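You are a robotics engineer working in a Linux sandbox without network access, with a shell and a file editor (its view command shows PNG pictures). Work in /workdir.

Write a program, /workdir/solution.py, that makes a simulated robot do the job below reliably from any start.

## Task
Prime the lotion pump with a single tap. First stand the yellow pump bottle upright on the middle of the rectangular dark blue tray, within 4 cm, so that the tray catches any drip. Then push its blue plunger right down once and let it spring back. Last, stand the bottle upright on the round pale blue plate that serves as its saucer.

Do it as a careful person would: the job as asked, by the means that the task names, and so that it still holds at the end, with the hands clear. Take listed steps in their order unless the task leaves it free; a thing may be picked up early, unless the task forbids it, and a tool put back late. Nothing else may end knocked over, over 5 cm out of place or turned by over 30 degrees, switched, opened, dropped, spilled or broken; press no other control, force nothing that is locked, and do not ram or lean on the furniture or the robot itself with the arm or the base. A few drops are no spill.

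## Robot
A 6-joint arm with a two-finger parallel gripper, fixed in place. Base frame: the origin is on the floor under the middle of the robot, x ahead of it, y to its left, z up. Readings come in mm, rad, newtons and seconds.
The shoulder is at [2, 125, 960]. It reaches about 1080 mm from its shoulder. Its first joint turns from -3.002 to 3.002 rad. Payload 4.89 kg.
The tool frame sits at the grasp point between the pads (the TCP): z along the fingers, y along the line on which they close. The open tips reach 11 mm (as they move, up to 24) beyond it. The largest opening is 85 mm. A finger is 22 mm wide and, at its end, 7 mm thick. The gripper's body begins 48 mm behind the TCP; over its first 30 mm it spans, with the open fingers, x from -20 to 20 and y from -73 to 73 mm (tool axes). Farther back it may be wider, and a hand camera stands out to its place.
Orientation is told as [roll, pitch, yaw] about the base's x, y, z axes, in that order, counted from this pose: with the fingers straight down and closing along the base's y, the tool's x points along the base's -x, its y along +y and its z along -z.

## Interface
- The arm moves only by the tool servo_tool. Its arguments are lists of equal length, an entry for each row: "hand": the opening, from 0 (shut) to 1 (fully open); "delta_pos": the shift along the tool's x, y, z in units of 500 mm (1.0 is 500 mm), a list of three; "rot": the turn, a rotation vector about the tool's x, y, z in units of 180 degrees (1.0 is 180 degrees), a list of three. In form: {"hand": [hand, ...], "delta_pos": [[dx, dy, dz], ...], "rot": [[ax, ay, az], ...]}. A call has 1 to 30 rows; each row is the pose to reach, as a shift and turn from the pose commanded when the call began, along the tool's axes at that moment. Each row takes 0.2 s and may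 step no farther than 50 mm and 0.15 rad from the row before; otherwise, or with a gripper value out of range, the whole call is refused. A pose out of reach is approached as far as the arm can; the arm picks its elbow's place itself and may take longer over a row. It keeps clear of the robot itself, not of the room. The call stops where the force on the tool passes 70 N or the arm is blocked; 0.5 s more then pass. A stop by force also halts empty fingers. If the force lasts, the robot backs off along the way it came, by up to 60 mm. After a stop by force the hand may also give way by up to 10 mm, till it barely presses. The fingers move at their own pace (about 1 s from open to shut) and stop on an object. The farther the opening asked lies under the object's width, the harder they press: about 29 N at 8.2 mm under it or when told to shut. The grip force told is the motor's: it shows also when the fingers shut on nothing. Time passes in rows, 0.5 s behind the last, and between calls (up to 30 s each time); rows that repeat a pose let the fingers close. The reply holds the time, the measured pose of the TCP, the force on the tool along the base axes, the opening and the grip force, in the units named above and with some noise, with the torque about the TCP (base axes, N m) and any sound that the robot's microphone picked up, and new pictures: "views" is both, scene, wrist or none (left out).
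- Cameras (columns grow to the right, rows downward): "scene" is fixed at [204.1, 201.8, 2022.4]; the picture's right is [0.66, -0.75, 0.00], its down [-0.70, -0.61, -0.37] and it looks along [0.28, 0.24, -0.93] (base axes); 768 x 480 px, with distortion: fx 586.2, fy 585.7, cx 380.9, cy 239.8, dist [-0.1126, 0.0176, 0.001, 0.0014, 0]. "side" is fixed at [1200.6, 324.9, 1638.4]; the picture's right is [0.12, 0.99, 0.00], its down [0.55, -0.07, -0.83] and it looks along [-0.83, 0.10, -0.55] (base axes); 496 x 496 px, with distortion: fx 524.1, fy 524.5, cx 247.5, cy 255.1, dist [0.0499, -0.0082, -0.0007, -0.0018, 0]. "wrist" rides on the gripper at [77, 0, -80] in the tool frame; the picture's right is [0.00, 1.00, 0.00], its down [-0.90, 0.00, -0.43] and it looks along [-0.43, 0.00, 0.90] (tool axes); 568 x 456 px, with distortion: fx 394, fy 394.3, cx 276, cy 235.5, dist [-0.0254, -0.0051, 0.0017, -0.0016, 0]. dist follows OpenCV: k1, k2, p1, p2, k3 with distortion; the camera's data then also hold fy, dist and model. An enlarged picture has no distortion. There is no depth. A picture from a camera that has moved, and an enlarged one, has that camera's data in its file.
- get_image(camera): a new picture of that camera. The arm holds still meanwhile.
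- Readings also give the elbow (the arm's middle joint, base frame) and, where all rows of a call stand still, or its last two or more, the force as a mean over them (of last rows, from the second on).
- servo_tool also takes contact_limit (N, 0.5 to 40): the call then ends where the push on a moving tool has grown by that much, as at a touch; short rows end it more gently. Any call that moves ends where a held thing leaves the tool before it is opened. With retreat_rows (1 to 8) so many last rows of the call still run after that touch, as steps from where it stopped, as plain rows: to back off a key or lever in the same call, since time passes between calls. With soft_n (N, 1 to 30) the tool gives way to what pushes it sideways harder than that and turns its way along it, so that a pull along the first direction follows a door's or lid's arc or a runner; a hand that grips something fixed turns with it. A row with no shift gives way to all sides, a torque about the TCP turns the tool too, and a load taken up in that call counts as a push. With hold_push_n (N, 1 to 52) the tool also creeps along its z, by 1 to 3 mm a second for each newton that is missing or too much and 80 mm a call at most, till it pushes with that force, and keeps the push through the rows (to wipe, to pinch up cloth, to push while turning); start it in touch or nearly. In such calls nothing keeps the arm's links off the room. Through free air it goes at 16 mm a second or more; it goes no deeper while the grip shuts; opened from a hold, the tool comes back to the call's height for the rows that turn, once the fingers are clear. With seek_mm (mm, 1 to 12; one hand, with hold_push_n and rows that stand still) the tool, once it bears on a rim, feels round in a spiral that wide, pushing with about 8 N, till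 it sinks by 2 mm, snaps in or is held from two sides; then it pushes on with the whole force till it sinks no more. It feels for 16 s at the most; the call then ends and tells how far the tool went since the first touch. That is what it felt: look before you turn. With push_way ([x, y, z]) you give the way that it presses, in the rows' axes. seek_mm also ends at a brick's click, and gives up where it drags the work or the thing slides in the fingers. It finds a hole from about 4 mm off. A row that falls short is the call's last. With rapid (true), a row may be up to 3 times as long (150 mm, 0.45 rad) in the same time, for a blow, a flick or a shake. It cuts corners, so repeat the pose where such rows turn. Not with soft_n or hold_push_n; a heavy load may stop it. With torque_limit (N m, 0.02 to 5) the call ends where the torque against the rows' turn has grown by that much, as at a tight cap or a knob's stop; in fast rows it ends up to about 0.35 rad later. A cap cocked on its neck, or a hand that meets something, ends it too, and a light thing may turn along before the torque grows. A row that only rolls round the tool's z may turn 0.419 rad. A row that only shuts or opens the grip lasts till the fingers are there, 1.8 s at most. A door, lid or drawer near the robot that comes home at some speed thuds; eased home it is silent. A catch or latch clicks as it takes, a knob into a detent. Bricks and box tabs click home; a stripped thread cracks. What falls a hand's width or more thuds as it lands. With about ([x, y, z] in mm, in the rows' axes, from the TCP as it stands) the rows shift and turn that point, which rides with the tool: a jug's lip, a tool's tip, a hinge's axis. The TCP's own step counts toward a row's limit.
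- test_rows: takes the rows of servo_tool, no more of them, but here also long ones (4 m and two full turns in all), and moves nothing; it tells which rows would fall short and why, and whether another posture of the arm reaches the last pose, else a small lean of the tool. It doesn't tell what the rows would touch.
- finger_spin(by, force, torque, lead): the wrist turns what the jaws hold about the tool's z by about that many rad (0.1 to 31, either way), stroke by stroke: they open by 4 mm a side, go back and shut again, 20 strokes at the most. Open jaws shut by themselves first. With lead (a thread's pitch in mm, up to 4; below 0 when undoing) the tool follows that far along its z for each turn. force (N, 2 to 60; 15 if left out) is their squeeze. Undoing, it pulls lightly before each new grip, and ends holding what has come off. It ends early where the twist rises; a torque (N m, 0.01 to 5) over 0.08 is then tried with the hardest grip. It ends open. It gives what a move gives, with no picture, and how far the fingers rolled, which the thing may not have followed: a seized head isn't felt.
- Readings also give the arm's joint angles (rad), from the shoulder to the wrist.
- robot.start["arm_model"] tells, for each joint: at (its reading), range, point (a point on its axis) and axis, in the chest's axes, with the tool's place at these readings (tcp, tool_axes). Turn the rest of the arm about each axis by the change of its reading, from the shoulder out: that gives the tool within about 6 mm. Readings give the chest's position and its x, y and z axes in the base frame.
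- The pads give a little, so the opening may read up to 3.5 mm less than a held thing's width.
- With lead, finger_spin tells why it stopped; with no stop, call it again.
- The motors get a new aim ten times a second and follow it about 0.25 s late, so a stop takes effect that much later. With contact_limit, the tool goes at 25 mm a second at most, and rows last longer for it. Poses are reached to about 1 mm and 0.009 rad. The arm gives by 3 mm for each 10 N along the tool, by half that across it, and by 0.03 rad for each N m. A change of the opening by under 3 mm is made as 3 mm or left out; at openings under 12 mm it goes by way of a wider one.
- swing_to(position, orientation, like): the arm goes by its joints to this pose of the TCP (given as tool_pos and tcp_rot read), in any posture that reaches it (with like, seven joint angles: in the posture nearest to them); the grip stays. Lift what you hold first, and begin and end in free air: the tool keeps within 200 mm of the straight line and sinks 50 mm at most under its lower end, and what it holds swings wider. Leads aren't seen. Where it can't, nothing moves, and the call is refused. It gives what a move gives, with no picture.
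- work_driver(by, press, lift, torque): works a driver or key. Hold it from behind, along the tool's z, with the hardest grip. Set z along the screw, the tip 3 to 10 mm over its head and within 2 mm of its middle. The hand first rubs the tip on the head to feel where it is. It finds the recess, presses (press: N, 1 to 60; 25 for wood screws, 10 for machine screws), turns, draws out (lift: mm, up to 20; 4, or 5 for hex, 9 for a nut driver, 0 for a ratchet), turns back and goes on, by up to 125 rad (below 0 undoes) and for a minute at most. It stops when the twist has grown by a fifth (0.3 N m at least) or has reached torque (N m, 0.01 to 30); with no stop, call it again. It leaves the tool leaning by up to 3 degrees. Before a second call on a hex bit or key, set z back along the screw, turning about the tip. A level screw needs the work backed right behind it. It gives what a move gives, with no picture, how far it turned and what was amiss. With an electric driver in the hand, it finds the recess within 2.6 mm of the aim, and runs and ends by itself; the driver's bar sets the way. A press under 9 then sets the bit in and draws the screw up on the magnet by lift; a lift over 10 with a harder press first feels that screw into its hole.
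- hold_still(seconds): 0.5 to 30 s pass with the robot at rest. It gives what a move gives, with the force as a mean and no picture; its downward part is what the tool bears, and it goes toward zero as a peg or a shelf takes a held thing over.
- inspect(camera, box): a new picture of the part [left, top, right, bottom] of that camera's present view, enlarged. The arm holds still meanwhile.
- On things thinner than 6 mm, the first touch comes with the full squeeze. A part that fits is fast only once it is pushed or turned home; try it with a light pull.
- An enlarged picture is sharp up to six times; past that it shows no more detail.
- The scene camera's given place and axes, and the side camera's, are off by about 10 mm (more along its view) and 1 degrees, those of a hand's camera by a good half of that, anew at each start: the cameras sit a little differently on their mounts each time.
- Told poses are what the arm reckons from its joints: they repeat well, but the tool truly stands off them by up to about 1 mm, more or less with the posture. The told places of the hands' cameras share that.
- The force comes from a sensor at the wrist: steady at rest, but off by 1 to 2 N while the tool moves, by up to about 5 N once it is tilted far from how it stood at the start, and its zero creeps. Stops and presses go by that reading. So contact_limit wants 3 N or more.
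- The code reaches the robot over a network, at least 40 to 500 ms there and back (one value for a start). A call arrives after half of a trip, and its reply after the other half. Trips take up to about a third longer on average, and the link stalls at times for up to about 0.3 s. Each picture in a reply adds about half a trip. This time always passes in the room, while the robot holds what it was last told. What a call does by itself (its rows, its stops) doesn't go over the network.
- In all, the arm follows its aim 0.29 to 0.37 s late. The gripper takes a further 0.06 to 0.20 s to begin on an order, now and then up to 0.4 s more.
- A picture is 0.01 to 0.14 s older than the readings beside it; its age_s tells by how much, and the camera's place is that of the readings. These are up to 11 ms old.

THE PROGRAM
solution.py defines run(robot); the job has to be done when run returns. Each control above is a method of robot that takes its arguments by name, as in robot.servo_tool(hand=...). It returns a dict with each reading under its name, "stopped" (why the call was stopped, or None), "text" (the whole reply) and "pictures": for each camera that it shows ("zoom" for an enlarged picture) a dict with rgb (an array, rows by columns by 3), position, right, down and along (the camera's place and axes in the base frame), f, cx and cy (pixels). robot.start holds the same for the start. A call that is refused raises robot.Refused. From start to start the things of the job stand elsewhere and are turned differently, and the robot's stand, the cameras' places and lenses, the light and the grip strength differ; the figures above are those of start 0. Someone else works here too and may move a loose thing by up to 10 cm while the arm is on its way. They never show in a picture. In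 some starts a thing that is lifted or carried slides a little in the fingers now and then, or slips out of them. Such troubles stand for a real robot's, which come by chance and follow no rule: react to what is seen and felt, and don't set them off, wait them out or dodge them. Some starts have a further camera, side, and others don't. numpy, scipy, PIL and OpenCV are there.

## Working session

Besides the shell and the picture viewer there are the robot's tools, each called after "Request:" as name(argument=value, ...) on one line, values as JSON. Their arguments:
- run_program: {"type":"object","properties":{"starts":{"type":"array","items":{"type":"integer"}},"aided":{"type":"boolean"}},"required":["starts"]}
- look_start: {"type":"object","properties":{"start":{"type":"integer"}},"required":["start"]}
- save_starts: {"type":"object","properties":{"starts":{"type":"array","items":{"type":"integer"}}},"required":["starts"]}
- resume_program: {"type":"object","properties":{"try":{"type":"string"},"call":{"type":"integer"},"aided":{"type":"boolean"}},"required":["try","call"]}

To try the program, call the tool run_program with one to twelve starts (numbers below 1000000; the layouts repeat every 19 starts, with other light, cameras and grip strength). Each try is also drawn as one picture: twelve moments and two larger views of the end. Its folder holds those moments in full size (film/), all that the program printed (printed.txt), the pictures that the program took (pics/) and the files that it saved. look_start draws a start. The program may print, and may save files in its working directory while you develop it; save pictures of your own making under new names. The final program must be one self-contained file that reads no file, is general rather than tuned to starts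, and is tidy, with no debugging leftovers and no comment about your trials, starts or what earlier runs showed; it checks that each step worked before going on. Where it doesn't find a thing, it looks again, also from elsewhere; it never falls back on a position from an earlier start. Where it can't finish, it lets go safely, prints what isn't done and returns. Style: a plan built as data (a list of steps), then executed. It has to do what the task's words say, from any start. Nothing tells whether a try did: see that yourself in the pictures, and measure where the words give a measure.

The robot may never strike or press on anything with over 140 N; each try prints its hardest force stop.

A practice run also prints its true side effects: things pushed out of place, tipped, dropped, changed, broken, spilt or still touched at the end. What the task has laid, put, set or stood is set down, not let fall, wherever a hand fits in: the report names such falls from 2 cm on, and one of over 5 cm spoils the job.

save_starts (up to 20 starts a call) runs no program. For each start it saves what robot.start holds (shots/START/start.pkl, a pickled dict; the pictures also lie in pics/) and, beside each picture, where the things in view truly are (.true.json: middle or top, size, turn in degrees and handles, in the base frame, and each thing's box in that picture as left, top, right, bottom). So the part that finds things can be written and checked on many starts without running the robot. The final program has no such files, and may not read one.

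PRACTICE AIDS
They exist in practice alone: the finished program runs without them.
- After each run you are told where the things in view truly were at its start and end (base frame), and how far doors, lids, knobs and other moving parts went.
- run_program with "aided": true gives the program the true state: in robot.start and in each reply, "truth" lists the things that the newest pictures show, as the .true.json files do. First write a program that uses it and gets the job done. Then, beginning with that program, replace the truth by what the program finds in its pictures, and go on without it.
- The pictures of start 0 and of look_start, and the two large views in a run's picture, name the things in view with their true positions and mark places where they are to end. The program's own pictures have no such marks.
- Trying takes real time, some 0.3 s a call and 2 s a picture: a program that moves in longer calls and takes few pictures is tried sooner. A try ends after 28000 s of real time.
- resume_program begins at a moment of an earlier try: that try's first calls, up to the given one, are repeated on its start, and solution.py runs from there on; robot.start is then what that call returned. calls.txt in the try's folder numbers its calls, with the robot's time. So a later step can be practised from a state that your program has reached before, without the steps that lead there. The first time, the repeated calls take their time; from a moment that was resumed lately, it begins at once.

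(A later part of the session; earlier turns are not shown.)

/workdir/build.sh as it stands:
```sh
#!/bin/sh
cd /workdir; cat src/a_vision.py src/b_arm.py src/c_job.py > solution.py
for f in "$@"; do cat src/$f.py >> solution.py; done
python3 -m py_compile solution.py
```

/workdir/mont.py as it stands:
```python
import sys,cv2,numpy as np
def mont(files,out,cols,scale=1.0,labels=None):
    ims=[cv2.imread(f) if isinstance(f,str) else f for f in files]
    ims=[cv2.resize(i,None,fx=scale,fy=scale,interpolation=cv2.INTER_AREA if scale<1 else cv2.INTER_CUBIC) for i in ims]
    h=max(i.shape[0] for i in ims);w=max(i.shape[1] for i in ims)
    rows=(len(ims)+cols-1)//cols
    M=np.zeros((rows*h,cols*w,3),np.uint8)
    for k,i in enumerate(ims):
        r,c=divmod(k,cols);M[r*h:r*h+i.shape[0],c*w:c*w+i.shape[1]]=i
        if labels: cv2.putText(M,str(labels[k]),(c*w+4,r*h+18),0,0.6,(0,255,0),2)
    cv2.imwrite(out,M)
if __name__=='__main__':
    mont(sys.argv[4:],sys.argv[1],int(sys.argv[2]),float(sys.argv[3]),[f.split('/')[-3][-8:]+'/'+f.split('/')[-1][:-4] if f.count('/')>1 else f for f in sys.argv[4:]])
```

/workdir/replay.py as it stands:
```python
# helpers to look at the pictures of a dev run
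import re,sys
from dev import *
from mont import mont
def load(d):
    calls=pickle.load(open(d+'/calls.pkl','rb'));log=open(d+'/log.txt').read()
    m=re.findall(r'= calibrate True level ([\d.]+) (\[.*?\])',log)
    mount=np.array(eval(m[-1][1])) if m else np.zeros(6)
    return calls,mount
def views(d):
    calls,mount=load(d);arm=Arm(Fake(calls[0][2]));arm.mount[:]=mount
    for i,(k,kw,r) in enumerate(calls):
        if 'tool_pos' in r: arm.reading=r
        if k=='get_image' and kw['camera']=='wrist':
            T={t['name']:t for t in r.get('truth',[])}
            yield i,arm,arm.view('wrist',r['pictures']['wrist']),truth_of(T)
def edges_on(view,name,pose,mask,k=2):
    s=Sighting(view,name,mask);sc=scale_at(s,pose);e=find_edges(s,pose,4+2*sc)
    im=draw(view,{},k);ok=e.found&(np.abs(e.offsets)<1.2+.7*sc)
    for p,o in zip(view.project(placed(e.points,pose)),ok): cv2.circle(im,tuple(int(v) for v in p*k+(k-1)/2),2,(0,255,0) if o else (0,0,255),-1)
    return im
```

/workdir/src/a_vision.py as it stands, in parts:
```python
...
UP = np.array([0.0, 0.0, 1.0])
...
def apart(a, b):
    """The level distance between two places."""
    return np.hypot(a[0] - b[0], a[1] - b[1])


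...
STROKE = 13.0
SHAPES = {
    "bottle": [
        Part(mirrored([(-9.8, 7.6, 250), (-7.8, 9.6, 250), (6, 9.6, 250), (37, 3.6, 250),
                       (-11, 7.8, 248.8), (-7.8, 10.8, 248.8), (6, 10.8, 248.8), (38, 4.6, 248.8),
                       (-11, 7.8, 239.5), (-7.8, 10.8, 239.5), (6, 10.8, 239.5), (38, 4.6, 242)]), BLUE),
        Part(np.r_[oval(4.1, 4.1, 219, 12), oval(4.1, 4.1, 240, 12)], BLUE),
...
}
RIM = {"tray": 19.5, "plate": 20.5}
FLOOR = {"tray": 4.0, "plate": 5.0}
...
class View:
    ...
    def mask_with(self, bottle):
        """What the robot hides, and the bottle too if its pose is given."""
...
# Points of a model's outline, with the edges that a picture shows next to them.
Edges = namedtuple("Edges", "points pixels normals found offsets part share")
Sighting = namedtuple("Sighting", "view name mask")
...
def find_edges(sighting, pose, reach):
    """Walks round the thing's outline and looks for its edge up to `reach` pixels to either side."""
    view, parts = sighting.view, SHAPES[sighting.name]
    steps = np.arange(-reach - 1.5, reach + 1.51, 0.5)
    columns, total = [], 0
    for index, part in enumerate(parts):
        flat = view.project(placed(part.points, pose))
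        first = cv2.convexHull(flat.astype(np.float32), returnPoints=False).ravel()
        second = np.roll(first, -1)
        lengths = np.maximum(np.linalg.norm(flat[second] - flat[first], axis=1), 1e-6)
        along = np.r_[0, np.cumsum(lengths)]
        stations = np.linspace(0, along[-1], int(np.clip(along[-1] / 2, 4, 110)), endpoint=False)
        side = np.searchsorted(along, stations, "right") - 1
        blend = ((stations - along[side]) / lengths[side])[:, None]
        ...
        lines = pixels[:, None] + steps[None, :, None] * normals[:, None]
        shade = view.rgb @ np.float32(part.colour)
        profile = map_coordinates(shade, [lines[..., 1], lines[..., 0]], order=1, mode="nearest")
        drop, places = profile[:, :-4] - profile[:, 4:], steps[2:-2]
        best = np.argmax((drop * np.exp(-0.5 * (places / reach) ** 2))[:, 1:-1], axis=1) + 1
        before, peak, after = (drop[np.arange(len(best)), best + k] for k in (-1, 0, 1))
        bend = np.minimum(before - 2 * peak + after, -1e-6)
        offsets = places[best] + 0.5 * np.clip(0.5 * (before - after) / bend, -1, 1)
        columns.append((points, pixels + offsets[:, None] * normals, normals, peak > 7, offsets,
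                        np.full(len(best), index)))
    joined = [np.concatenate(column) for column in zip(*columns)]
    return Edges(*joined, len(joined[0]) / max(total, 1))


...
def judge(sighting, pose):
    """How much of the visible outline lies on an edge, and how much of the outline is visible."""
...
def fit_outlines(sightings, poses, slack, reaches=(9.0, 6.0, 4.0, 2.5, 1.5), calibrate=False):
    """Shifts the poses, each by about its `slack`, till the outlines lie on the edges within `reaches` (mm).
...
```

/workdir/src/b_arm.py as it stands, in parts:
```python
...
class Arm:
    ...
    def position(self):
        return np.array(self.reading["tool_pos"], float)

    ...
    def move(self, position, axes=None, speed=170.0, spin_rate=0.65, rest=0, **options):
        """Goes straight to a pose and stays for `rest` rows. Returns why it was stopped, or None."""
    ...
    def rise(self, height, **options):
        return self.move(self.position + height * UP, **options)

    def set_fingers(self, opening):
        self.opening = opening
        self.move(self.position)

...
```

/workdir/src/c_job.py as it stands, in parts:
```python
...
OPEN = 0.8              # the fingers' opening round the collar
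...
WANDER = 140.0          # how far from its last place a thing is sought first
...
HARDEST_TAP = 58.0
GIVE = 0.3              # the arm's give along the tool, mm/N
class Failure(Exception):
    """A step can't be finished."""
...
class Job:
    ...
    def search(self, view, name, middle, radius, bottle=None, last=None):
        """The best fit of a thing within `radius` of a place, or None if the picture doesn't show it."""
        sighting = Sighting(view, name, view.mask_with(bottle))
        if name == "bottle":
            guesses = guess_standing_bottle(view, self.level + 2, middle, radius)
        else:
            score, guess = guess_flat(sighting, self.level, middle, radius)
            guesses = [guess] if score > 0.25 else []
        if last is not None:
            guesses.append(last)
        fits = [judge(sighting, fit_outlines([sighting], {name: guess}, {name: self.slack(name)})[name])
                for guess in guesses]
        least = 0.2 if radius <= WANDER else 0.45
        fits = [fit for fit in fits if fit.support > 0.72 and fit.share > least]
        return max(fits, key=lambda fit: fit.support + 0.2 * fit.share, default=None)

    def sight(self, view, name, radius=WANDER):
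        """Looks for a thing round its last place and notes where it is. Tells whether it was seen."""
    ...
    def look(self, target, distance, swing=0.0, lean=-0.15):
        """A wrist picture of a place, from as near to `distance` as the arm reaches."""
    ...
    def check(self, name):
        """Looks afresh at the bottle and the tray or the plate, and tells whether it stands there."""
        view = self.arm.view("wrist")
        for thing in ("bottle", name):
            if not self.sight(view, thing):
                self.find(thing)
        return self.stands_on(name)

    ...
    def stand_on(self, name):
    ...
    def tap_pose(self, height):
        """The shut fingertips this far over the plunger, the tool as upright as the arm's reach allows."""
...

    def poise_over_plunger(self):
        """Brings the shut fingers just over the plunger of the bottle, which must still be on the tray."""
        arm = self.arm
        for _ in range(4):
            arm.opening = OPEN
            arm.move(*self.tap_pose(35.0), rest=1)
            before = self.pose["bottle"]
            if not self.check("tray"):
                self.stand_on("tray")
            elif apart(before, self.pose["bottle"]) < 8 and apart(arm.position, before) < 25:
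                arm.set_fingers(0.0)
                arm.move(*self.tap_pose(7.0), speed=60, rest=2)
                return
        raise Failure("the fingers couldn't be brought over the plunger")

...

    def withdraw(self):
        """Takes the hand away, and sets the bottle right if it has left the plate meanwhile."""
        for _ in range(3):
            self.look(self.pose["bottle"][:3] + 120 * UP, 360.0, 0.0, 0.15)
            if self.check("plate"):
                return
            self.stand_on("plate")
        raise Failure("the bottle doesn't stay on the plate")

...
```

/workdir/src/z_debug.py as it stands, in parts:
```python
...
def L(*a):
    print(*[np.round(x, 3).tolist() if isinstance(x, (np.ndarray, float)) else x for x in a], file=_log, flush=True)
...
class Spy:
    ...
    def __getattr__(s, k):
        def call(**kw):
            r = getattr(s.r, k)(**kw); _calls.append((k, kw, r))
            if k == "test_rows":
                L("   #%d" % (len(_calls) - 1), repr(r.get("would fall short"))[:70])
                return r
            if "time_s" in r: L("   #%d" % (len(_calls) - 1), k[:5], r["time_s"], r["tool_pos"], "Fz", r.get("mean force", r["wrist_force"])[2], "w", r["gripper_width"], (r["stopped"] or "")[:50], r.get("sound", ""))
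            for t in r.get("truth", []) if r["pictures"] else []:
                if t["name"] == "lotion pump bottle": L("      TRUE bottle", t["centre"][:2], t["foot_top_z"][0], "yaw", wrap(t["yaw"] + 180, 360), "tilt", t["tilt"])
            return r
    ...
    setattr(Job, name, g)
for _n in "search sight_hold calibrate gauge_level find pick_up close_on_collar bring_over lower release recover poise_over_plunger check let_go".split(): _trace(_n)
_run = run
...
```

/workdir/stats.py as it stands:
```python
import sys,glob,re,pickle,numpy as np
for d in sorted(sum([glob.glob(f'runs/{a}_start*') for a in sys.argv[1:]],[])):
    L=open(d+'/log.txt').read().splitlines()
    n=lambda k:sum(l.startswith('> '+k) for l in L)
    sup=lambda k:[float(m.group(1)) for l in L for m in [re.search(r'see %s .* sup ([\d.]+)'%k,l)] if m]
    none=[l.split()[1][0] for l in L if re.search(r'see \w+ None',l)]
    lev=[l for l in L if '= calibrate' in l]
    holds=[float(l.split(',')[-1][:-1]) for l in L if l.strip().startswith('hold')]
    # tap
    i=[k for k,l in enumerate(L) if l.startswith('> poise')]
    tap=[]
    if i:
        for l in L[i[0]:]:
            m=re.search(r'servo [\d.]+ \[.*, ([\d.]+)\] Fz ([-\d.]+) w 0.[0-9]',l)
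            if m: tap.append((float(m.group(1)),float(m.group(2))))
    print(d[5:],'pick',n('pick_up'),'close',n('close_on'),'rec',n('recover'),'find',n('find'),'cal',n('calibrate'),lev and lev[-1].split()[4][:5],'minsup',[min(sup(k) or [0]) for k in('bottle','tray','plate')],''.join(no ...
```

View /workdir/v/diff.png

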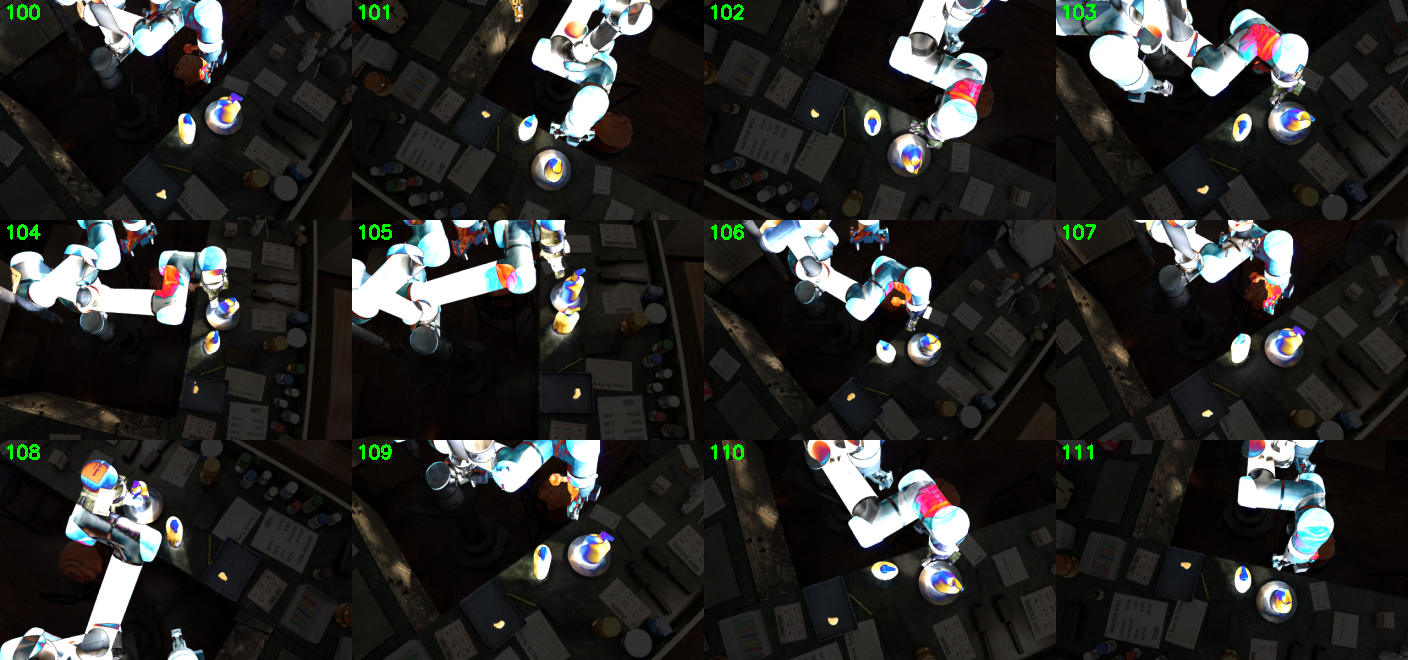

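```bash
cd /workdir; python3 - <<'E'
p='src/a_vision.py'; s=open(p).read()
s=s.replace('''RIM = {"tray"''','''SHAPES["head"] = SHAPES["bottle"][:1]
RIM = {"tray"''')
s=s.replace('"points pixels normals found offsets part share"','"points pixels normals found offsets share"')
s=s.replace('''    for index, part in enumerate(parts):''','''    for part in parts:''')
s=s.replace('''peak > 7, offsets,
                        np.full(len(best), index)))''','''peak > 7, offsets))''')
open(p,'w').write(s)
p='src/c_job.py'; s=open(p).read()
s=s.replace('''        least = 0.2 if radius <= WANDER else 0.45
        fits = [fit for fit in fits if fit.support > 0.72 and fit.share > least]
''','''        support, share = (0.62 if name == "bottle" else 0.72, 0.2) if radius <= WANDER else (0.72, 0.45)
        fits = [fit for fit in fits if fit.support > support and fit.share > share]
''')
a=s.index('    def poise_over_plunger'); b=s.index('    def withdraw')
s=s[:a]+'''    def touch_plunger(self):
        """Rests the shut fingers on the plunger of the bottle, which must still be on the tray.

        Returns the force reading of the free hand.
        """
        arm = self.arm
        for _ in range(5):
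            arm.opening = OPEN
            arm.move(*self.tap_pose(35.0), rest=1)
            before = self.pose["bottle"]
            if not self.check("tray"):
                self.stand_on("tray")
            elif apart(before, self.pose["bottle"]) < 8 and apart(arm.position, before) < 25:
                arm.set_fingers(0.0)
                arm.move(*self.tap_pose(8.0), speed=60, rest=2)
                free = arm.push
                if arm.rise(-15.0, speed=20, contact_limit=3):
                    return free
                arm.rise(42.0, speed=80)
        raise Failure("the fingers didn't meet the plunger")

    def press_home(self, free):
        """Pushes on, never easing off, till the force climbs far faster than the plunger's spring explains."""
        arm = self.arm
        top, rate, depth = arm.position[2], None, STROKE + 2.0
        while arm.push - free < HARDEST_TAP - 8 and top - arm.position[2] < STROKE + 5:
            height, force = arm.position[2], arm.push
            if arm.rise(-depth, speed=45):
                break
            sunk, grown, left = height - arm.position[2], arm.push - force, STROKE - top + arm.position[2]
            if rate is None:
                rate = grown / max(sunk, 1.0)
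            elif grown > 2 * rate * sunk + 2 and left < 4:
                return True
            depth = max(left, 0) * (1 + rate * GIVE) + 2.5
        return False

    def plunger_is_up(self):
        """Whether the head's outline fits its place at rest better than its place pushed down."""
        view = self.arm.view("wrist")
        if not self.sight(view, "bottle"):
            return False
        head = Sighting(view, "head", view.hidden)
        up, down = (judge(head, self.pose["bottle"] - [0, 0, depth, 0, 0, 0]).support for depth in (0, STROKE))
        return up > down

    def tap(self):
        bottomed = self.press_home(self.touch_plunger())
        self.arm.rise(STROKE + 35, speed=100, rest=1)
        self.arm.set_fingers(OPEN)
        if not bottomed:
            raise Failure("the plunger wasn't felt to reach its stop")
        for swing in (0.9, -0.9, 0.0):
            if self.plunger_is_up():
                return
            self.look(self.pose["bottle"][:3] + 215 * UP, 225.0, swing, 0.3)
        raise Failure("the plunger wasn't seen to spring back")

'''+s[b:]
open(p,'w').write(s)
p='src/z_debug.py'; s=open(p).read()
s=s.replace('poise_over_plunger','touch_plunger press_home plunger_is_up')
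s=s.replace('''        return r
    setattr''','''        if name in ("plunger_is_up", "press_home", "check"): L("  =", name, r)
        return r
    setattr''')
open(p,'w').write(s)
s=open('stats.py').read().replace("> poise","> touch_pl"); open('stats.py','w').write(s)
E
./build.sh z_debug
cat > t_head.py <<'E'
from replay import *
for d in sorted(glob.glob('runs/008_*')):
    out=[]
    for i,arm,v,T in views(d):
        if 'bottle' not in T or abs(T['bottle'][2]-914)>1 or arm.position[2]<1200 or arm.position[1]>400: continue
        s=Sighting(v,'bottle',v.hidden)
        p=fit_outlines([s],{'bottle':T['bottle']},{'bottle':np.array([30,30,6,0,0,.4])})['bottle']
        h=Sighting(v,'head',v.hidden)
        out.append((i,[round(float(judge(h,p-[0,0,k,0,0,0]).support),2) for k in (0,13)]))
    print(d[-3:],out)
E
python3 t_head.py
```

```text
100 [(31, [0.78, 0.15]), (34, [0.69, 0.14]), (44, [0.73, 0.08]), (47, [0.68, 0.16])]
101 [(43, [0.74, 0.16]), (46, [0.66, 0.35]), (56, [0.75, 0.4]), (59, [0.71, 0.16])]
102 [(32, [0.77, 0.15]), (35, [0.7, 0.15]), (45, [0.75, 0.09]), (48, [0.75, 0.17])]
103 [(31, [0.79, 0.16]), (34, [0.61, 0.14]), (43, [0.65, 0.15]), (46, [0.8, 0.15])]
104 [(31, [0.67, 0.23]), (34, [0.68, 0.37]), (44, [0.67, 0.35]), (47, [0.68, 0.24])]
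105 [(31, [0.75, 0.17]), (34, [0.66, 0.22]), (43, [0.65, 0.16]), (46, [0.75, 0.16])]
106 [(31, [0.72, 0.17]), (34, [0.78, 0.37]), (43, [0.69, 0.38]), (46, [0.71, 0.17])]
107 [(33, [0.76, 0.11]), (36, [0.7, 0.15]), (45, [0.74, 0.1]), (48, [0.75, 0.12])]
108 [(31, [0.62, 0.17]), (34, [0.71, 0.34]), (43, [0.69, 0.27]), (46, [0.63, 0.28])]
109 [(31, [0.78, 0.15]), (34, [0.73, 0.11]), (44, [0.72, 0.08]), (47, [0.74, 0.15])]
110 [(31, [0.75, 0.16]), (34, [0.66, 0.14]), (44, [0.68, 0.08]), (47, [0.78, 0.13])]
111 [(33, [0.71, 0.23]), (36, [0.72, 0.33]), (45, [0.73, 0.36]), (48, [0.68, 0.31])]
```

Request:
run_program(starts=[200,201,202,203,204,205,206,207,208,209,210,211])

```text
start 200: the program ran to its end; ended at 92 s after 68 calls; force stops 0; side effects: none; picture: runs/009_start200/film.png
truly, at the start (base frame, mm): lotion pump bottle middle [443.0, 525.0, 1021.0], turned -130.0 degrees; plastic tray inside top [667.0, 316.0, 914.0], turned -135.0 degrees; lotion pump bottle pump middle [450.0, 533.0, 1153.0], slid to -0.0 (shut 0.0, open 13.0); side plate middle [353.0, 665.0, 922.0], turned -135.0 degrees
truly, at the end (base frame, mm): lotion pump bottle middle [354.0, 664.0, 1026.0], turned -113.0 degrees; plastic tray inside top [667.0, 316.0, 914.0], turned -135.0 degrees; lotion pump bottle pump middle [358.0, 673.0, 1158.0], slid to -0.0 (shut 0.0, open 13.0); side plate middle [353.0, 665.0, 922.0], turned -135.0 degrees; receipt middle [162.0, 757.0, 911.0], its own corners [[226.0, 799.0, 910.0], [154.0, 832.0, 910.0], [99.0, 715.0, 910.0], [171.0, 681.0, 910.0]], 100% lying open
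truly, parts that move: lotion pump bottle pump slides from 0 (shut) to 13 (open) mm: -0 at the start, -0 to 13 on the way, -0 at the end
Done: the pump is primed and the bottle stands on the plate.

start 201: the program ran to its end; ended at 116 s after 68 calls; force stops 0; side effects: none; picture: runs/009_start201/film.png
truly, at the start (base frame, mm): lotion pump bottle middle [402.0, 463.0, 1021.0], turned 58.0 degrees; plastic tray inside top [667.0, 316.0, 914.0], turned -135.0 degrees; lotion pump bottle pump middle [397.0, 455.0, 1153.0], slid to -0.0 (shut 0.0, open 13.0); side plate middle [364.0, 680.0, 922.0], turned 129.0 degrees
truly, at the end (base frame, mm): lotion pump bottle middle [365.0, 679.0, 1026.0], turned 66.0 degrees; plastic tray inside top [667.0, 316.0, 914.0], turned -135.0 degrees; lotion pump bottle pump middle [360.0, 670.0, 1158.0], slid to -0.0 (shut 0.0, open 13.0); side plate middle [364.0, 680.0, 922.0], turned 129.0 degrees; receipt middle [162.0, 757.0, 911.0], its own corners [[226.0, 799.0, 910.0], [154.0, 832.0, 910.0], [99.0, 715.0, 910.0], [171.0, 681.0, 910.0]], 100% lying open; ballpoint pen middle [281.0, 850.0, 914.0], turned -55.0 degrees; lid middle [672.0, 757.0, 1054.0], turned -127.0 degrees
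truly, parts that move: lotion pump bottle pump slides from 0 (shut) to 13 (open) mm: -0 at the start, -0 to 13 on the way, -0 at the end
Done: the pump is primed and the bottle stands on the plate.

start 202: the program ran to its end; ended at 108 s after 72 calls; force stops 0; side effects: none; picture: runs/009_start202/film.png
truly, at the start (base frame, mm): lotion pump bottle middle [383.0, 423.0, 1021.0], turned 148.0 degrees; plastic tray inside top [632.0, 280.0, 914.0], turned -135.0 degrees; lotion pump bottle pump middle [392.0, 418.0, 1153.0], slid to -0.0 (shut 0.0, open 13.0); side plate middle [318.0, 629.0, 922.0], turned -135.0 degrees
truly, at the end (base frame, mm): lotion pump bottle middle [319.0, 629.0, 1026.0], turned -112.0 degrees; plastic tray inside top [632.0, 280.0, 914.0], turned -135.0 degrees; lotion pump bottle pump middle [322.0, 638.0, 1158.0], slid to -0.0 (shut 0.0, open 13.0); side plate middle [318.0, 629.0, 922.0], turned -135.0 degrees; receipt middle [127.0, 721.0, 911.0], its own corners [[191.0, 763.0, 910.0], [118.0, 797.0, 910.0], [63.0, 679.0, 910.0], [136.0, 645.0, 910.0]], 100% lying open
truly, parts that move: lotion pump bottle pump slides from 0 (shut) to 13 (open) mm: -0 at the start, -0 to 13 on the way, -0 at the end; clothespin jaw turns from 0 (shut) to 12 (open) degrees: -0 at the start, -0 to -0 on the way, -0 at the end
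Done: the pump is primed and the bottle stands on the plate.

start 203: the program ran to its end; ended at 91 s after 67 calls; force stops 0; side effects: none; picture: runs/009_start203/film.png
truly, at the start (base frame, mm): lotion pump bottle middle [451.0, 512.0, 1021.0], turned 87.0 degrees; plastic tray inside top [667.0, 316.0, 914.0], turned -135.0 degrees; lotion pump bottle pump middle [450.0, 502.0, 1153.0], slid to -0.0 (shut 0.0, open 13.0); side plate middle [342.0, 693.0, 922.0], turned 50.0 degrees
truly, at the end (base frame, mm): lotion pump bottle middle [343.0, 693.0, 1026.0], turned 68.0 degrees; plastic tray inside top [667.0, 316.0, 914.0], turned -135.0 degrees; lotion pump bottle pump middle [339.0, 684.0, 1158.0], slid to -0.0 (shut 0.0, open 13.0); side plate middle [342.0, 693.0, 922.0], turned 50.0 degrees; receipt middle [162.0, 757.0, 911.0], its own corners [[226.0, 799.0, 910.0], [154.0, 832.0, 910.0], [99.0, 715.0, 910.0], [171.0, 681.0, 910.0]], 100% lying open; ballpoint pen middle [281.0, 850.0, 914.0], turned -55.0 degrees
truly, parts that move: lotion pump bottle pump slides from 0 (shut) to 13 (open) mm: -0 at the start, -0 to 13 on the way, -0 at the end
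Done: the pump is primed and the bottle stands on the plate.

start 204: the program ran to its end; ended at 109 s after 69 calls; force stops 0; side effects: none; picture: runs/009_start204/film.png
truly, at the start (base frame, mm): lotion pump bottle middle [416.0, 521.0, 1021.0], turned -176.0 degrees; plastic tray inside top [632.0, 351.0, 914.0], turned -135.0 degrees; lotion pump bottle pump middle [426.0, 522.0, 1153.0], slid to -0.0 (shut 0.0, open 13.0); side plate middle [335.0, 724.0, 922.0], turned -37.0 degrees
truly, at the end (base frame, mm): lotion pump bottle middle [335.0, 724.0, 1026.0], turned -110.0 degrees; plastic tray inside top [632.0, 351.0, 914.0], turned -135.0 degrees; lotion pump bottle pump middle [339.0, 733.0, 1158.0], slid to -0.0 (shut 0.0, open 13.0); side plate middle [335.0, 724.0, 922.0], turned -37.0 degrees; receipt middle [127.0, 792.0, 911.0], its own corners [[191.0, 834.0, 910.0], [118.0, 868.0, 910.0], [63.0, 750.0, 910.0], [136.0, 716.0, 910.0]], 100% lying open; lid middle [636.0, 792.0, 1054.0], turned -127.0 degrees; ballpoint pen middle [246.0, 886.0, 914.0], turned -55.0 degrees
truly, parts that move: lotion pump bottle pump slides from 0 (shut) to 13 (open) mm: -0 at the start, -0 to 13 on the way, -0 at the end
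Done: the pump is primed and the bottle stands on the plate.

start 205: the program ran to its end; ended at 103 s after 81 calls; force stops 0; side effects: none; picture: runs/009_start205/film.png
truly, at the start (base frame, mm): lotion pump bottle middle [390.0, 489.0, 1021.0], turned -69.0 degrees; plastic tray inside top [632.0, 351.0, 914.0], turned -135.0 degrees; lotion pump bottle pump middle [386.0, 498.0, 1153.0], slid to -0.0 (shut 0.0, open 13.0); side plate middle [324.0, 726.0, 922.0], turned -149.0 degrees
truly, at the end (base frame, mm): lotion pump bottle middle [322.0, 725.0, 1026.0], turned -109.0 degrees; plastic tray inside top [633.0, 351.0, 914.0], turned -135.0 degrees; lotion pump bottle pump middle [325.0, 735.0, 1158.0], slid to -0.0 (shut 0.0, open 13.0); side plate middle [324.0, 726.0, 922.0], turned -149.0 degrees; receipt middle [127.0, 792.0, 911.0], its own corners [[191.0, 834.0, 910.0], [118.0, 868.0, 910.0], [63.0, 750.0, 910.0], [136.0, 716.0, 910.0]], 100% lying open; ballpoint pen middle [246.0, 886.0, 914.0], turned -55.0 degrees; lid middle [636.0, 792.0, 1054.0], turned -127.0 degrees
truly, parts that move: lotion pump bottle pump slides from 0 (shut) to 13 (open) mm: -0 at the start, -0 to 13 on the way, -0 at the end; clothespin jaw turns from 0 (shut) to 12 (open) degrees: -0 at the start, -0 to -0 on the way, -0 at the end
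The bottle slipped out of the fingers; taking it again.
Done: the pump is primed and the bottle stands on the plate.

start 206: the program ran to its end; ended at 104 s after 70 calls; force stops 0; side effects: none; picture: runs/009_start206/film.png
truly, at the start (base frame, mm): lotion pump bottle middle [476.0, 537.0, 1021.0], turned 64.0 degrees; plastic tray inside top [703.0, 351.0, 914.0], turned -135.0 degrees; lotion pump bottle pump middle [472.0, 529.0, 1153.0], slid to -0.0 (shut 0.0, open 13.0); side plate middle [389.0, 700.0, 922.0], turned -135.0 degrees
truly, at the end (base frame, mm): lotion pump bottle middle [387.0, 699.0, 1026.0], turned 61.0 degrees; plastic tray inside top [703.0, 351.0, 914.0], turned -135.0 degrees; lotion pump bottle pump middle [382.0, 690.0, 1158.0], slid to -0.0 (shut 0.0, open 13.0); side plate middle [389.0, 700.0, 922.0], turned -135.0 degrees; receipt middle [198.0, 792.0, 911.0], its own corners [[262.0, 834.0, 910.0], [189.0, 868.0, 910.0], [134.0, 750.0, 910.0], [207.0, 716.0, 910.0]], 100% lying open
truly, parts that move: lotion pump bottle pump slides from 0 (shut) to 13 (open) mm: -0 at the start, -0 to 13 on the way, -0 at the end; clothespin jaw turns from 0 (shut) to 12 (open) degrees: -0 at the start, -0 to -0 on the way, -0 at the end
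Done: the pump is primed and the bottle stands on the plate.

start 207: the program ran to its end; ended at 97 s after 69 calls; force stops 0; side effects: none; picture: runs/009_start207/film.png
truly, at the start (base frame, mm): lotion pump bottle middle [452.0, 499.0, 1021.0], turned 77.0 degrees; plastic tray inside top [703.0, 351.0, 914.0], turned -135.0 degrees; lotion pump bottle pump middle [449.0, 489.0, 1153.0], slid to -0.0 (shut 0.0, open 13.0); side plate middle [389.0, 700.0, 922.0], turned -135.0 degrees
truly, at the end (base frame, mm): lotion pump bottle middle [389.0, 701.0, 1026.0], turned 66.0 degrees; plastic tray inside top [703.0, 351.0, 913.0], turned -135.0 degrees; lotion pump bottle pump middle [385.0, 692.0, 1158.0], slid to -0.0 (shut 0.0, open 13.0); side plate middle [389.0, 700.0, 922.0], turned -135.0 degrees; receipt middle [198.0, 792.0, 911.0], its own corners [[262.0, 834.0, 910.0], [189.0, 868.0, 910.0], [134.0, 750.0, 910.0], [207.0, 716.0, 910.0]], 100% lying open
truly, parts that move: lotion pump bottle pump slides from 0 (shut) to 13 (open) mm: -0 at the start, -0 to 13 on the way, -0 at the end
Done: the pump is primed and the bottle stands on the plate.

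start 208: the program ran to its end; ended at 94 s after 71 calls; force stops 0; side effects: none; picture: runs/009_start208/film.png
truly, at the start (base frame, mm): lotion pump bottle middle [515.0, 500.0, 1021.0], turned 146.0 degrees; plastic tray inside top [703.0, 280.0, 914.0], turned -135.0 degrees; lotion pump bottle pump middle [524.0, 495.0, 1153.0], slid to -0.0 (shut 0.0, open 13.0); side plate middle [404.0, 647.0, 922.0], turned -55.0 degrees
truly, at the end (base frame, mm): lotion pump bottle middle [404.0, 645.0, 1026.0], turned -117.0 degrees; plastic tray inside top [703.0, 280.0, 914.0], turned -135.0 degrees; lotion pump bottle pump middle [409.0, 654.0, 1158.0], slid to -0.0 (shut 0.0, open 13.0); side plate middle [404.0, 647.0, 922.0], turned -55.0 degrees; receipt middle [198.0, 721.0, 911.0], its own corners [[262.0, 763.0, 910.0], [189.0, 797.0, 910.0], [134.0, 679.0, 910.0], [207.0, 645.0, 910.0]], 100% lying open; ballpoint pen middle [317.0, 815.0, 914.0], turned -55.0 degrees; lid middle [707.0, 721.0, 1054.0], turned -127.0 degrees
truly, parts that move: lotion pump bottle pump slides from 0 (shut) to 13 (open) mm: -0 at the start, -0 to 13 on the way, -0 at the end
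Done: the pump is primed and the bottle stands on the plate.

start 209: the program ran to its end; ended at 101 s after 67 calls; force stops 0; side effects: none; picture: runs/009_start209/film.png
truly, at the start (base frame, mm): lotion pump bottle middle [440.0, 513.0, 1021.0], turned 52.0 degrees; plastic tray inside top [667.0, 316.0, 914.0], turned -135.0 degrees; lotion pump bottle pump middle [434.0, 506.0, 1153.0], slid to -0.0 (shut 0.0, open 13.0); side plate middle [374.0, 685.0, 922.0], turned -135.0 degrees
truly, at the end (base frame, mm): lotion pump bottle middle [374.0, 684.0, 1026.0], turned 65.0 degrees; plastic tray inside top [667.0, 316.0, 914.0], turned -135.0 degrees; lotion pump bottle pump middle [370.0, 675.0, 1158.0], slid to -0.0 (shut 0.0, open 13.0); side plate middle [374.0, 685.0, 922.0], turned -135.0 degrees; receipt middle [162.0, 757.0, 911.0], its own corners [[226.0, 799.0, 910.0], [154.0, 832.0, 910.0], [99.0, 715.0, 910.0], [171.0, 681.0, 910.0]], 100% lying open; lid middle [672.0, 757.0, 1054.0], turned -127.0 degrees; ballpoint pen middle [281.0, 850.0, 914.0], turned -55.0 degrees
truly, parts that move: lotion pump bottle pump slides from 0 (shut) to 13 (open) mm: -0 at the start, -0 to 13 on the way, -0 at the end; clothespin jaw turns from 0 (shut) to 12 (open) degrees: -0 at the start, -0 to -0 on the way, -0 at the end
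Done: the pump is primed and the bottle stands on the plate.

start 210: the program ran to its end; ended at 101 s after 69 calls; force stops 0; side effects: none; picture: runs/009_start210/film.png
truly, at the start (base frame, mm): lotion pump bottle middle [452.0, 467.0, 1021.0], turned -135.0 degrees; plastic tray inside top [632.0, 280.0, 914.0], turned -135.0 degrees; lotion pump bottle pump middle [459.0, 474.0, 1153.0], slid to -0.0 (shut 0.0, open 13.0); side plate middle [351.0, 616.0, 922.0], turned 30.0 degrees
truly, at the end (base frame, mm): lotion pump bottle middle [352.0, 615.0, 1026.0], turned -111.0 degrees; plastic tray inside top [632.0, 280.0, 914.0], turned -135.0 degrees; lotion pump bottle pump middle [355.0, 625.0, 1158.0], slid to -0.0 (shut 0.0, open 13.0); side plate middle [351.0, 616.0, 922.0], turned 30.0 degrees; lid middle [636.0, 721.0, 1054.0], turned -127.0 degrees; receipt middle [127.0, 721.0, 911.0], its own corners [[191.0, 763.0, 910.0], [118.0, 797.0, 910.0], [63.0, 679.0, 910.0], [136.0, 645.0, 910.0]], 100% lying open
truly, parts that move: lotion pump bottle pump slides from 0 (shut) to 13 (open) mm: -0 at the start, -0 to 13 on the way, -0 at the end; clothespin jaw turns from 0 (shut) to 12 (open) degrees: -0 at the start, -0 to -0 on the way, -0 at the end
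Done: the pump is primed and the bottle stands on the plate.

start 211: the program ran to its end; ended at 114 s after 67 calls; force stops 0; side effects: none; picture: runs/009_start211/film.png
truly, at the start (base frame, mm): lotion pump bottle middle [505.0, 432.0, 1021.0], turned 40.0 degrees; plastic tray inside top [738.0, 316.0, 914.0], turned -135.0 degrees; lotion pump bottle pump middle [498.0, 426.0, 1153.0], slid to -0.0 (shut 0.0, open 13.0); side plate middle [430.0, 658.0, 922.0], turned 134.0 degrees
truly, at the end (base frame, mm): lotion pump bottle middle [430.0, 657.0, 1026.0], turned 61.0 degrees; plastic tray inside top [738.0, 316.0, 913.0], turned -135.0 degrees; lotion pump bottle pump middle [425.0, 648.0, 1158.0], slid to -0.0 (shut 0.0, open 13.0); side plate middle [431.0, 658.0, 922.0], turned 134.0 degrees; receipt middle [233.0, 757.0, 911.0], its own corners [[297.0, 799.0, 910.0], [224.0, 832.0, 910.0], [169.0, 715.0, 910.0], [242.0, 681.0, 910.0]], 100% lying open
truly, parts that move: lotion pump bottle pump slides from 0 (shut) to 13 (open) mm: -0 at the start, -0 to 13 on the way, -0 at the end; clothespin jaw turns from 0 (shut) to 12 (open) degrees: -0 at the start, -0 to -0 on the way, -0 at the end
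Done: the pump is primed and the bottle stands on the plate.
```

```bash
cd /workdir; cp solution.py v/solution_009.py; python3 stats.py 009; grep -B8 -A8 "> recover" runs/009_start205/log.txt; python3 - <<'E'
import pickle
c=pickle.load(open('runs/009_start205/calls.pkl','rb'))
for k,kw,r in c:
    if r.get('stopped') and 'left' in r['stopped']: print(r['text'])
E
```

```text
009_start200 pick 2 close 2 rec 0 find 0 cal 1 910.4 minsup [0.78, 0.84, 0.85] t hold [217.0, 217.1, 215.3, 214.7] tap 22.6/0 12.3/2 5.5/18 -0.3/32 -0.8/38
009_start201 pick 2 close 2 rec 0 find 0 cal 1 909.9 minsup [0.81, 0.91, 1.0] t hold [216.1, 216.4, 217.7, 217.7] tap 22.0/0 12.0/3 4.8/18 -0.5/31 -0.5/36
009_start202 pick 2 close 2 rec 0 find 0 cal 1 910.6 minsup [0.82, 0.92, 1.0] ttt hold [215.4, 215.2, 215.3, 216.8, 217.5, 217.7] tap 23.4/-0 12.3/2 3.8/15 -0.1/26 -0.2/33
009_start203 pick 2 close 2 rec 0 find 0 cal 1 910.4 minsup [0.82, 0.79, 1.0] pt hold [217.7, 217.8, 216.2, 215.5] tap 21.6/1 11.1/2 2.3/14 -0.5/26
009_start204 pick 2 close 2 rec 0 find 0 cal 1 910.5 minsup [0.81, 0.77, 1.0] ptt hold [217.0, 216.8, 216.2, 216.0] tap 22.3/0 12.1/2 3.8/16 -0.6/26 -0.6/32
009_start205 pick 3 close 3 rec 1 find 0 cal 1 910.2 minsup [0.78, 0.92, 1.0] pt hold [217.0, 216.0, 218.7, 218.1] tap 22.9/-0 11.5/2 3.8/16 -0.9/28 -1.0/35
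009_start206 pick 2 close 2 rec 0 find 0 cal 1 910.0 minsup [0.76, 0.88, 1.0] pt hold [217.7, 216.8, 222.8, 222.4] tap 21.7/-0 11.4/2 2.6/15 -1.1/24 -1.1/30
009_start207 pick 2 close 2 rec 0 find 0 cal 1 910.2 minsup [0.79, 0.79, 1.0] t hold [217.4, 217.6, 218.9, 218.1] tap 21.9/0 11.6/3 3.4/14 -0.7/25 -0.8/31
009_start208 pick 2 close 2 rec 0 find 0 cal 1 909.9 minsup [0.73, 0.94, 1.0] pt hold [216.0, 216.7, 217.4, 217.6] tap 23.2/0 12.7/1 5.7/18 -0.2/31 -0.6/35 -0.6/39
009_start209 pick 2 close 2 rec 0 find 0 cal 1 909.9 minsup [0.74, 0.85, 1.0] t hold [217.2, 217.0, 217.8, 217.7] tap 22.1/0 10.5/3 1.2/13 -0.5/24
009_start210 pick 2 close 2 rec 0 find 0 cal 1 910.0 minsup [0.8, 0.88, 1.0] pt hold [217.8, 217.7, 218.0, 218.2] tap 22.4/1 12.0/3 4.0/17 -0.6/30 -0.6/35
009_start211 pick 2 close 2 rec 0 find 0 cal 1 909.7 minsup [0.81, 0.94, 0.97] pt hold [217.0, 216.8, 217.4, 217.7] tap 21.0/-0 11.0/2 2.0/13 -0.3/26
   #49 servo 60.3 [632.0, 348.8, 1191.5] Fz -0.3 w 68.0  
   #50 servo 63.1 [630.4, 350.0, 1137.1] Fz -0.2 w 68.0  
> close_on_collar
      see bottle [633.4 351.3 914.6 t0.0 y-137] sup 0.80 sh 0.86 0.2s
   #52 servo 64.4 [631.5, 349.3, 1138.6] Fz 0.2 w 68.0  
   #53 servo 66.1 [631.6, 348.8, 1138.5] Fz 0.05 w 32.7  
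> bring_over plate
   #54 servo 67.5 [632.2, 349.0, 1173.8] Fz -0.81 w 21.9 stopped in row 6: the held thing left the tool; th 
> recover
> release
   #55 servo 69.2 [632.1, 349.0, 1173.9] Fz -1.19 w 68.0  
   #56 servo 71.1 [632.2, 349.6, 1248.5] Fz -0.6 w 68.0  
      see bottle [633.1 351.6 914.0 t0.0 y43] sup 0.95 sh 0.93 0.2s
> pick_up plate
   #58 None
   #59 servo 72.8 [630.3, 348.8, 1213.1] Fz 0.2 w 68.0  
      see bottle [633.2 351.8 913.8 t0.0 y42] sup 0.98 sh 0.95 0.1s
time_s: 67.5
tool_pos: [632.2, 349.0, 1173.8]
tcp_rot: [0.002, -0.258, 0.744]
wrist_force: [-0.6, -0.3, -0.7]
mean force: [-0.85, -0.36, -0.81]
moment: [0.03, -0.08, -0.03]
gripper_width: 21.9
gripper_force: 32.1
joint angles: [0.305, 0.251, 0.0, 1.286, 1.772, 1.463, -0.424]
elbow: [159.1, 38.9, 1372.1]
joints allow a turn about the tool's z of: [3.491, -2.618]
chest position: [0.2, 0.2, 960.1]
chest axes: [[1.0, 0.0, -0.0001], [0.0, 1.0, -0.0001], [0.0001, 0.0001, 1.0]]
stopped in row 6: the held thing left the tool; the commanded pose is now the measured one
```

```bash
cd /workdir; grep -B3 -A3 "see tray None" runs/009_start202/log.txt | tail -n +8; grep -B4 -A2 "see tray None" runs/009_start204/log.txt | tail -n +8
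cat > t_tray.py <<'E'
from replay import *
ims=[];lab=[]
for d,tr in [('runs/009_start202',(632,280)),('runs/009_start204',(632,351))]:
    for i,arm,v,T in views(d):
        if not (20<i<48): continue
        pose=np.r_[tr,910,0,0,np.pi/4]
        z=914 if arm.width>40 else arm.position[2]-221.5
        b=np.r_[tr,z,0,0,np.pi/4]
        s=Sighting(v,'tray',v.mask_with(b))
        p=fit_outlines([s],{'tray':pose},{'tray':np.array([30,30,1,0,0,.4])})['tray'];f=judge(s,p)
        if f.support<.85 and apart(arm.position,pose)<20: ims.append(edges_on(v,'tray',p,s.mask,1));lab.append(f'{d[-3:]} #{i} {f.support:.2f} {f.share:.2f}')
print(lab);mont(ims[:6],'v/tray.png',3,1.0,lab)
E
python3 t_tray.py
```

```text
      see bottle [373.0 426.6 911.7 t0.0 y-32] sup 1.00 sh 1.00 0.1s
      see tray None 0.2s
      see plate [308.6 632.5 911.6 t0.0 y0] sup 1.00 sh 0.68 0.0s
   #10 None
   #11 servo 17.4 [404.8, 381.7, 1236.9] Fz 0.4 w 85.0  
      see bottle [378.4 413.0 912.5 t0.0 y-33] sup 0.99 sh 1.00 0.2s
      see tray None 0.2s
      see plate [312.9 621.9 908.7 t0.0 y0] sup 1.00 sh 0.61 0.0s
  = calibrate True level 910.642 [3.8, -4.3, -0.7, 11.2, -2.2, -2.8] bottle[383.4 423.3 910.6 t0.0 y-32] tray[632.5 280.1 910.7 t0.0 y45] plate[318.5 630.0 910.7 t0.0 y0]
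> pick_up tray
   #12 servo 19.0 [446.2, 474.6, 1236.1] Fz -0.3 w 85.1  
      see bottle [418.7 516.3 909.5 t0.0 y5] sup 0.96 sh 1.00 0.1s
      see tray None 0.2s
      see plate [335.5 718.8 910.5 t0.0 y0] sup 1.00 sh 0.57 0.0s
  = calibrate True level 910.502 [-4.2, 3.8, 2.9, 0.4, -5.4, -2.5] bottle[416.5 521.3 910.5 t0.0 y4] tray[631.1 351.3 910.8 t0.0 y45] plate[334.9 724.7 910.3 t0.0 y0]
[]Traceback (most recent call last):
  File "/workdir/t_tray.py", line 12, in <module>
    print(lab);mont(ims[:6],'v/tray.png',3,1.0,lab)
               ~~~~^^^^^^^^^^^^^^^^^^^^^^^^^^^^^^^^
  File "/workdir/mont.py", line 5, in mont
    h=max(i.shape[0] for i in ims);w=max(i.shape[1] for i in ims)
ValueError: max() iterable argument is empty
```

View /workdir/v/tray.png

```text
The path /workdir/v/tray.png does not exist. Please provide a valid path.
```

```bash
cd /workdir; for d in runs/009_*; do echo $d $(grep "= calibrate" $d/log.txt | grep -o "bottle\[[^]]*\]") $(grep -A1 -m1 "> close_on" $d/log.txt | grep -o "\[.*\]"); done; cat runs/009_start200/printed.txt | head; cat runs/009_start200/calls.txt | head -5 | cut -c1-200
```

```text
runs/009_start200 bottle[443.2 525.7 910.4 t0.0 y49] [442.5 525.2 911.5 t0.0 y50]
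runs/009_start201 bottle[402.1 463.5 909.9 t0.0 y-122] [402.1 463.5 910.2 t0.0 y-122]
runs/009_start202 bottle[383.4 423.3 910.6 t0.0 y-32] [382.4 423.6 911.4 t0.0 y-33]
runs/009_start203 bottle[450.9 512.2 910.4 t0.0 y-93] [451.2 511.7 910.5 t0.0 y-93]
runs/009_start204 bottle[416.5 521.3 910.5 t0.0 y4] [416.1 521.3 910.7 t0.0 y-176]
runs/009_start205 bottle[389.8 488.6 910.2 t0.0 y111] [389.7 488.5 911.0 t0.0 y111]
runs/009_start206 bottle[476.5 536.9 910.0 t0.0 y-116] [476.1 536.5 910.7 t0.0 y-115]
runs/009_start207 bottle[451.5 498.8 910.2 t0.0 y-103] [451.5 498.2 910.7 t0.0 y-103]
runs/009_start208 bottle[516.3 500.1 910.0 t0.0 y-34] [515.3 500.2 910.8 t0.0 y145]
runs/009_start209 bottle[440.0 511.8 910.0 t0.0 y-128] [439.6 512.2 910.0 t0.0 y-127]
runs/009_start210 bottle[451.8 467.2 910.1 t0.0 y45] [452.1 467.6 909.8 t0.0 y-129]
runs/009_start211 bottle[505.4 431.9 909.7 t0.0 y-140] [505.1 432.1 909.6 t0.0 y-139]
Done: the pump is primed and the bottle stands on the plate.
1 2.6 s test_rows
2 4.9 s servo_tool
3 5.0 s get_image
4 5.4 s test_rows
5 8.3 s servo_tool
```

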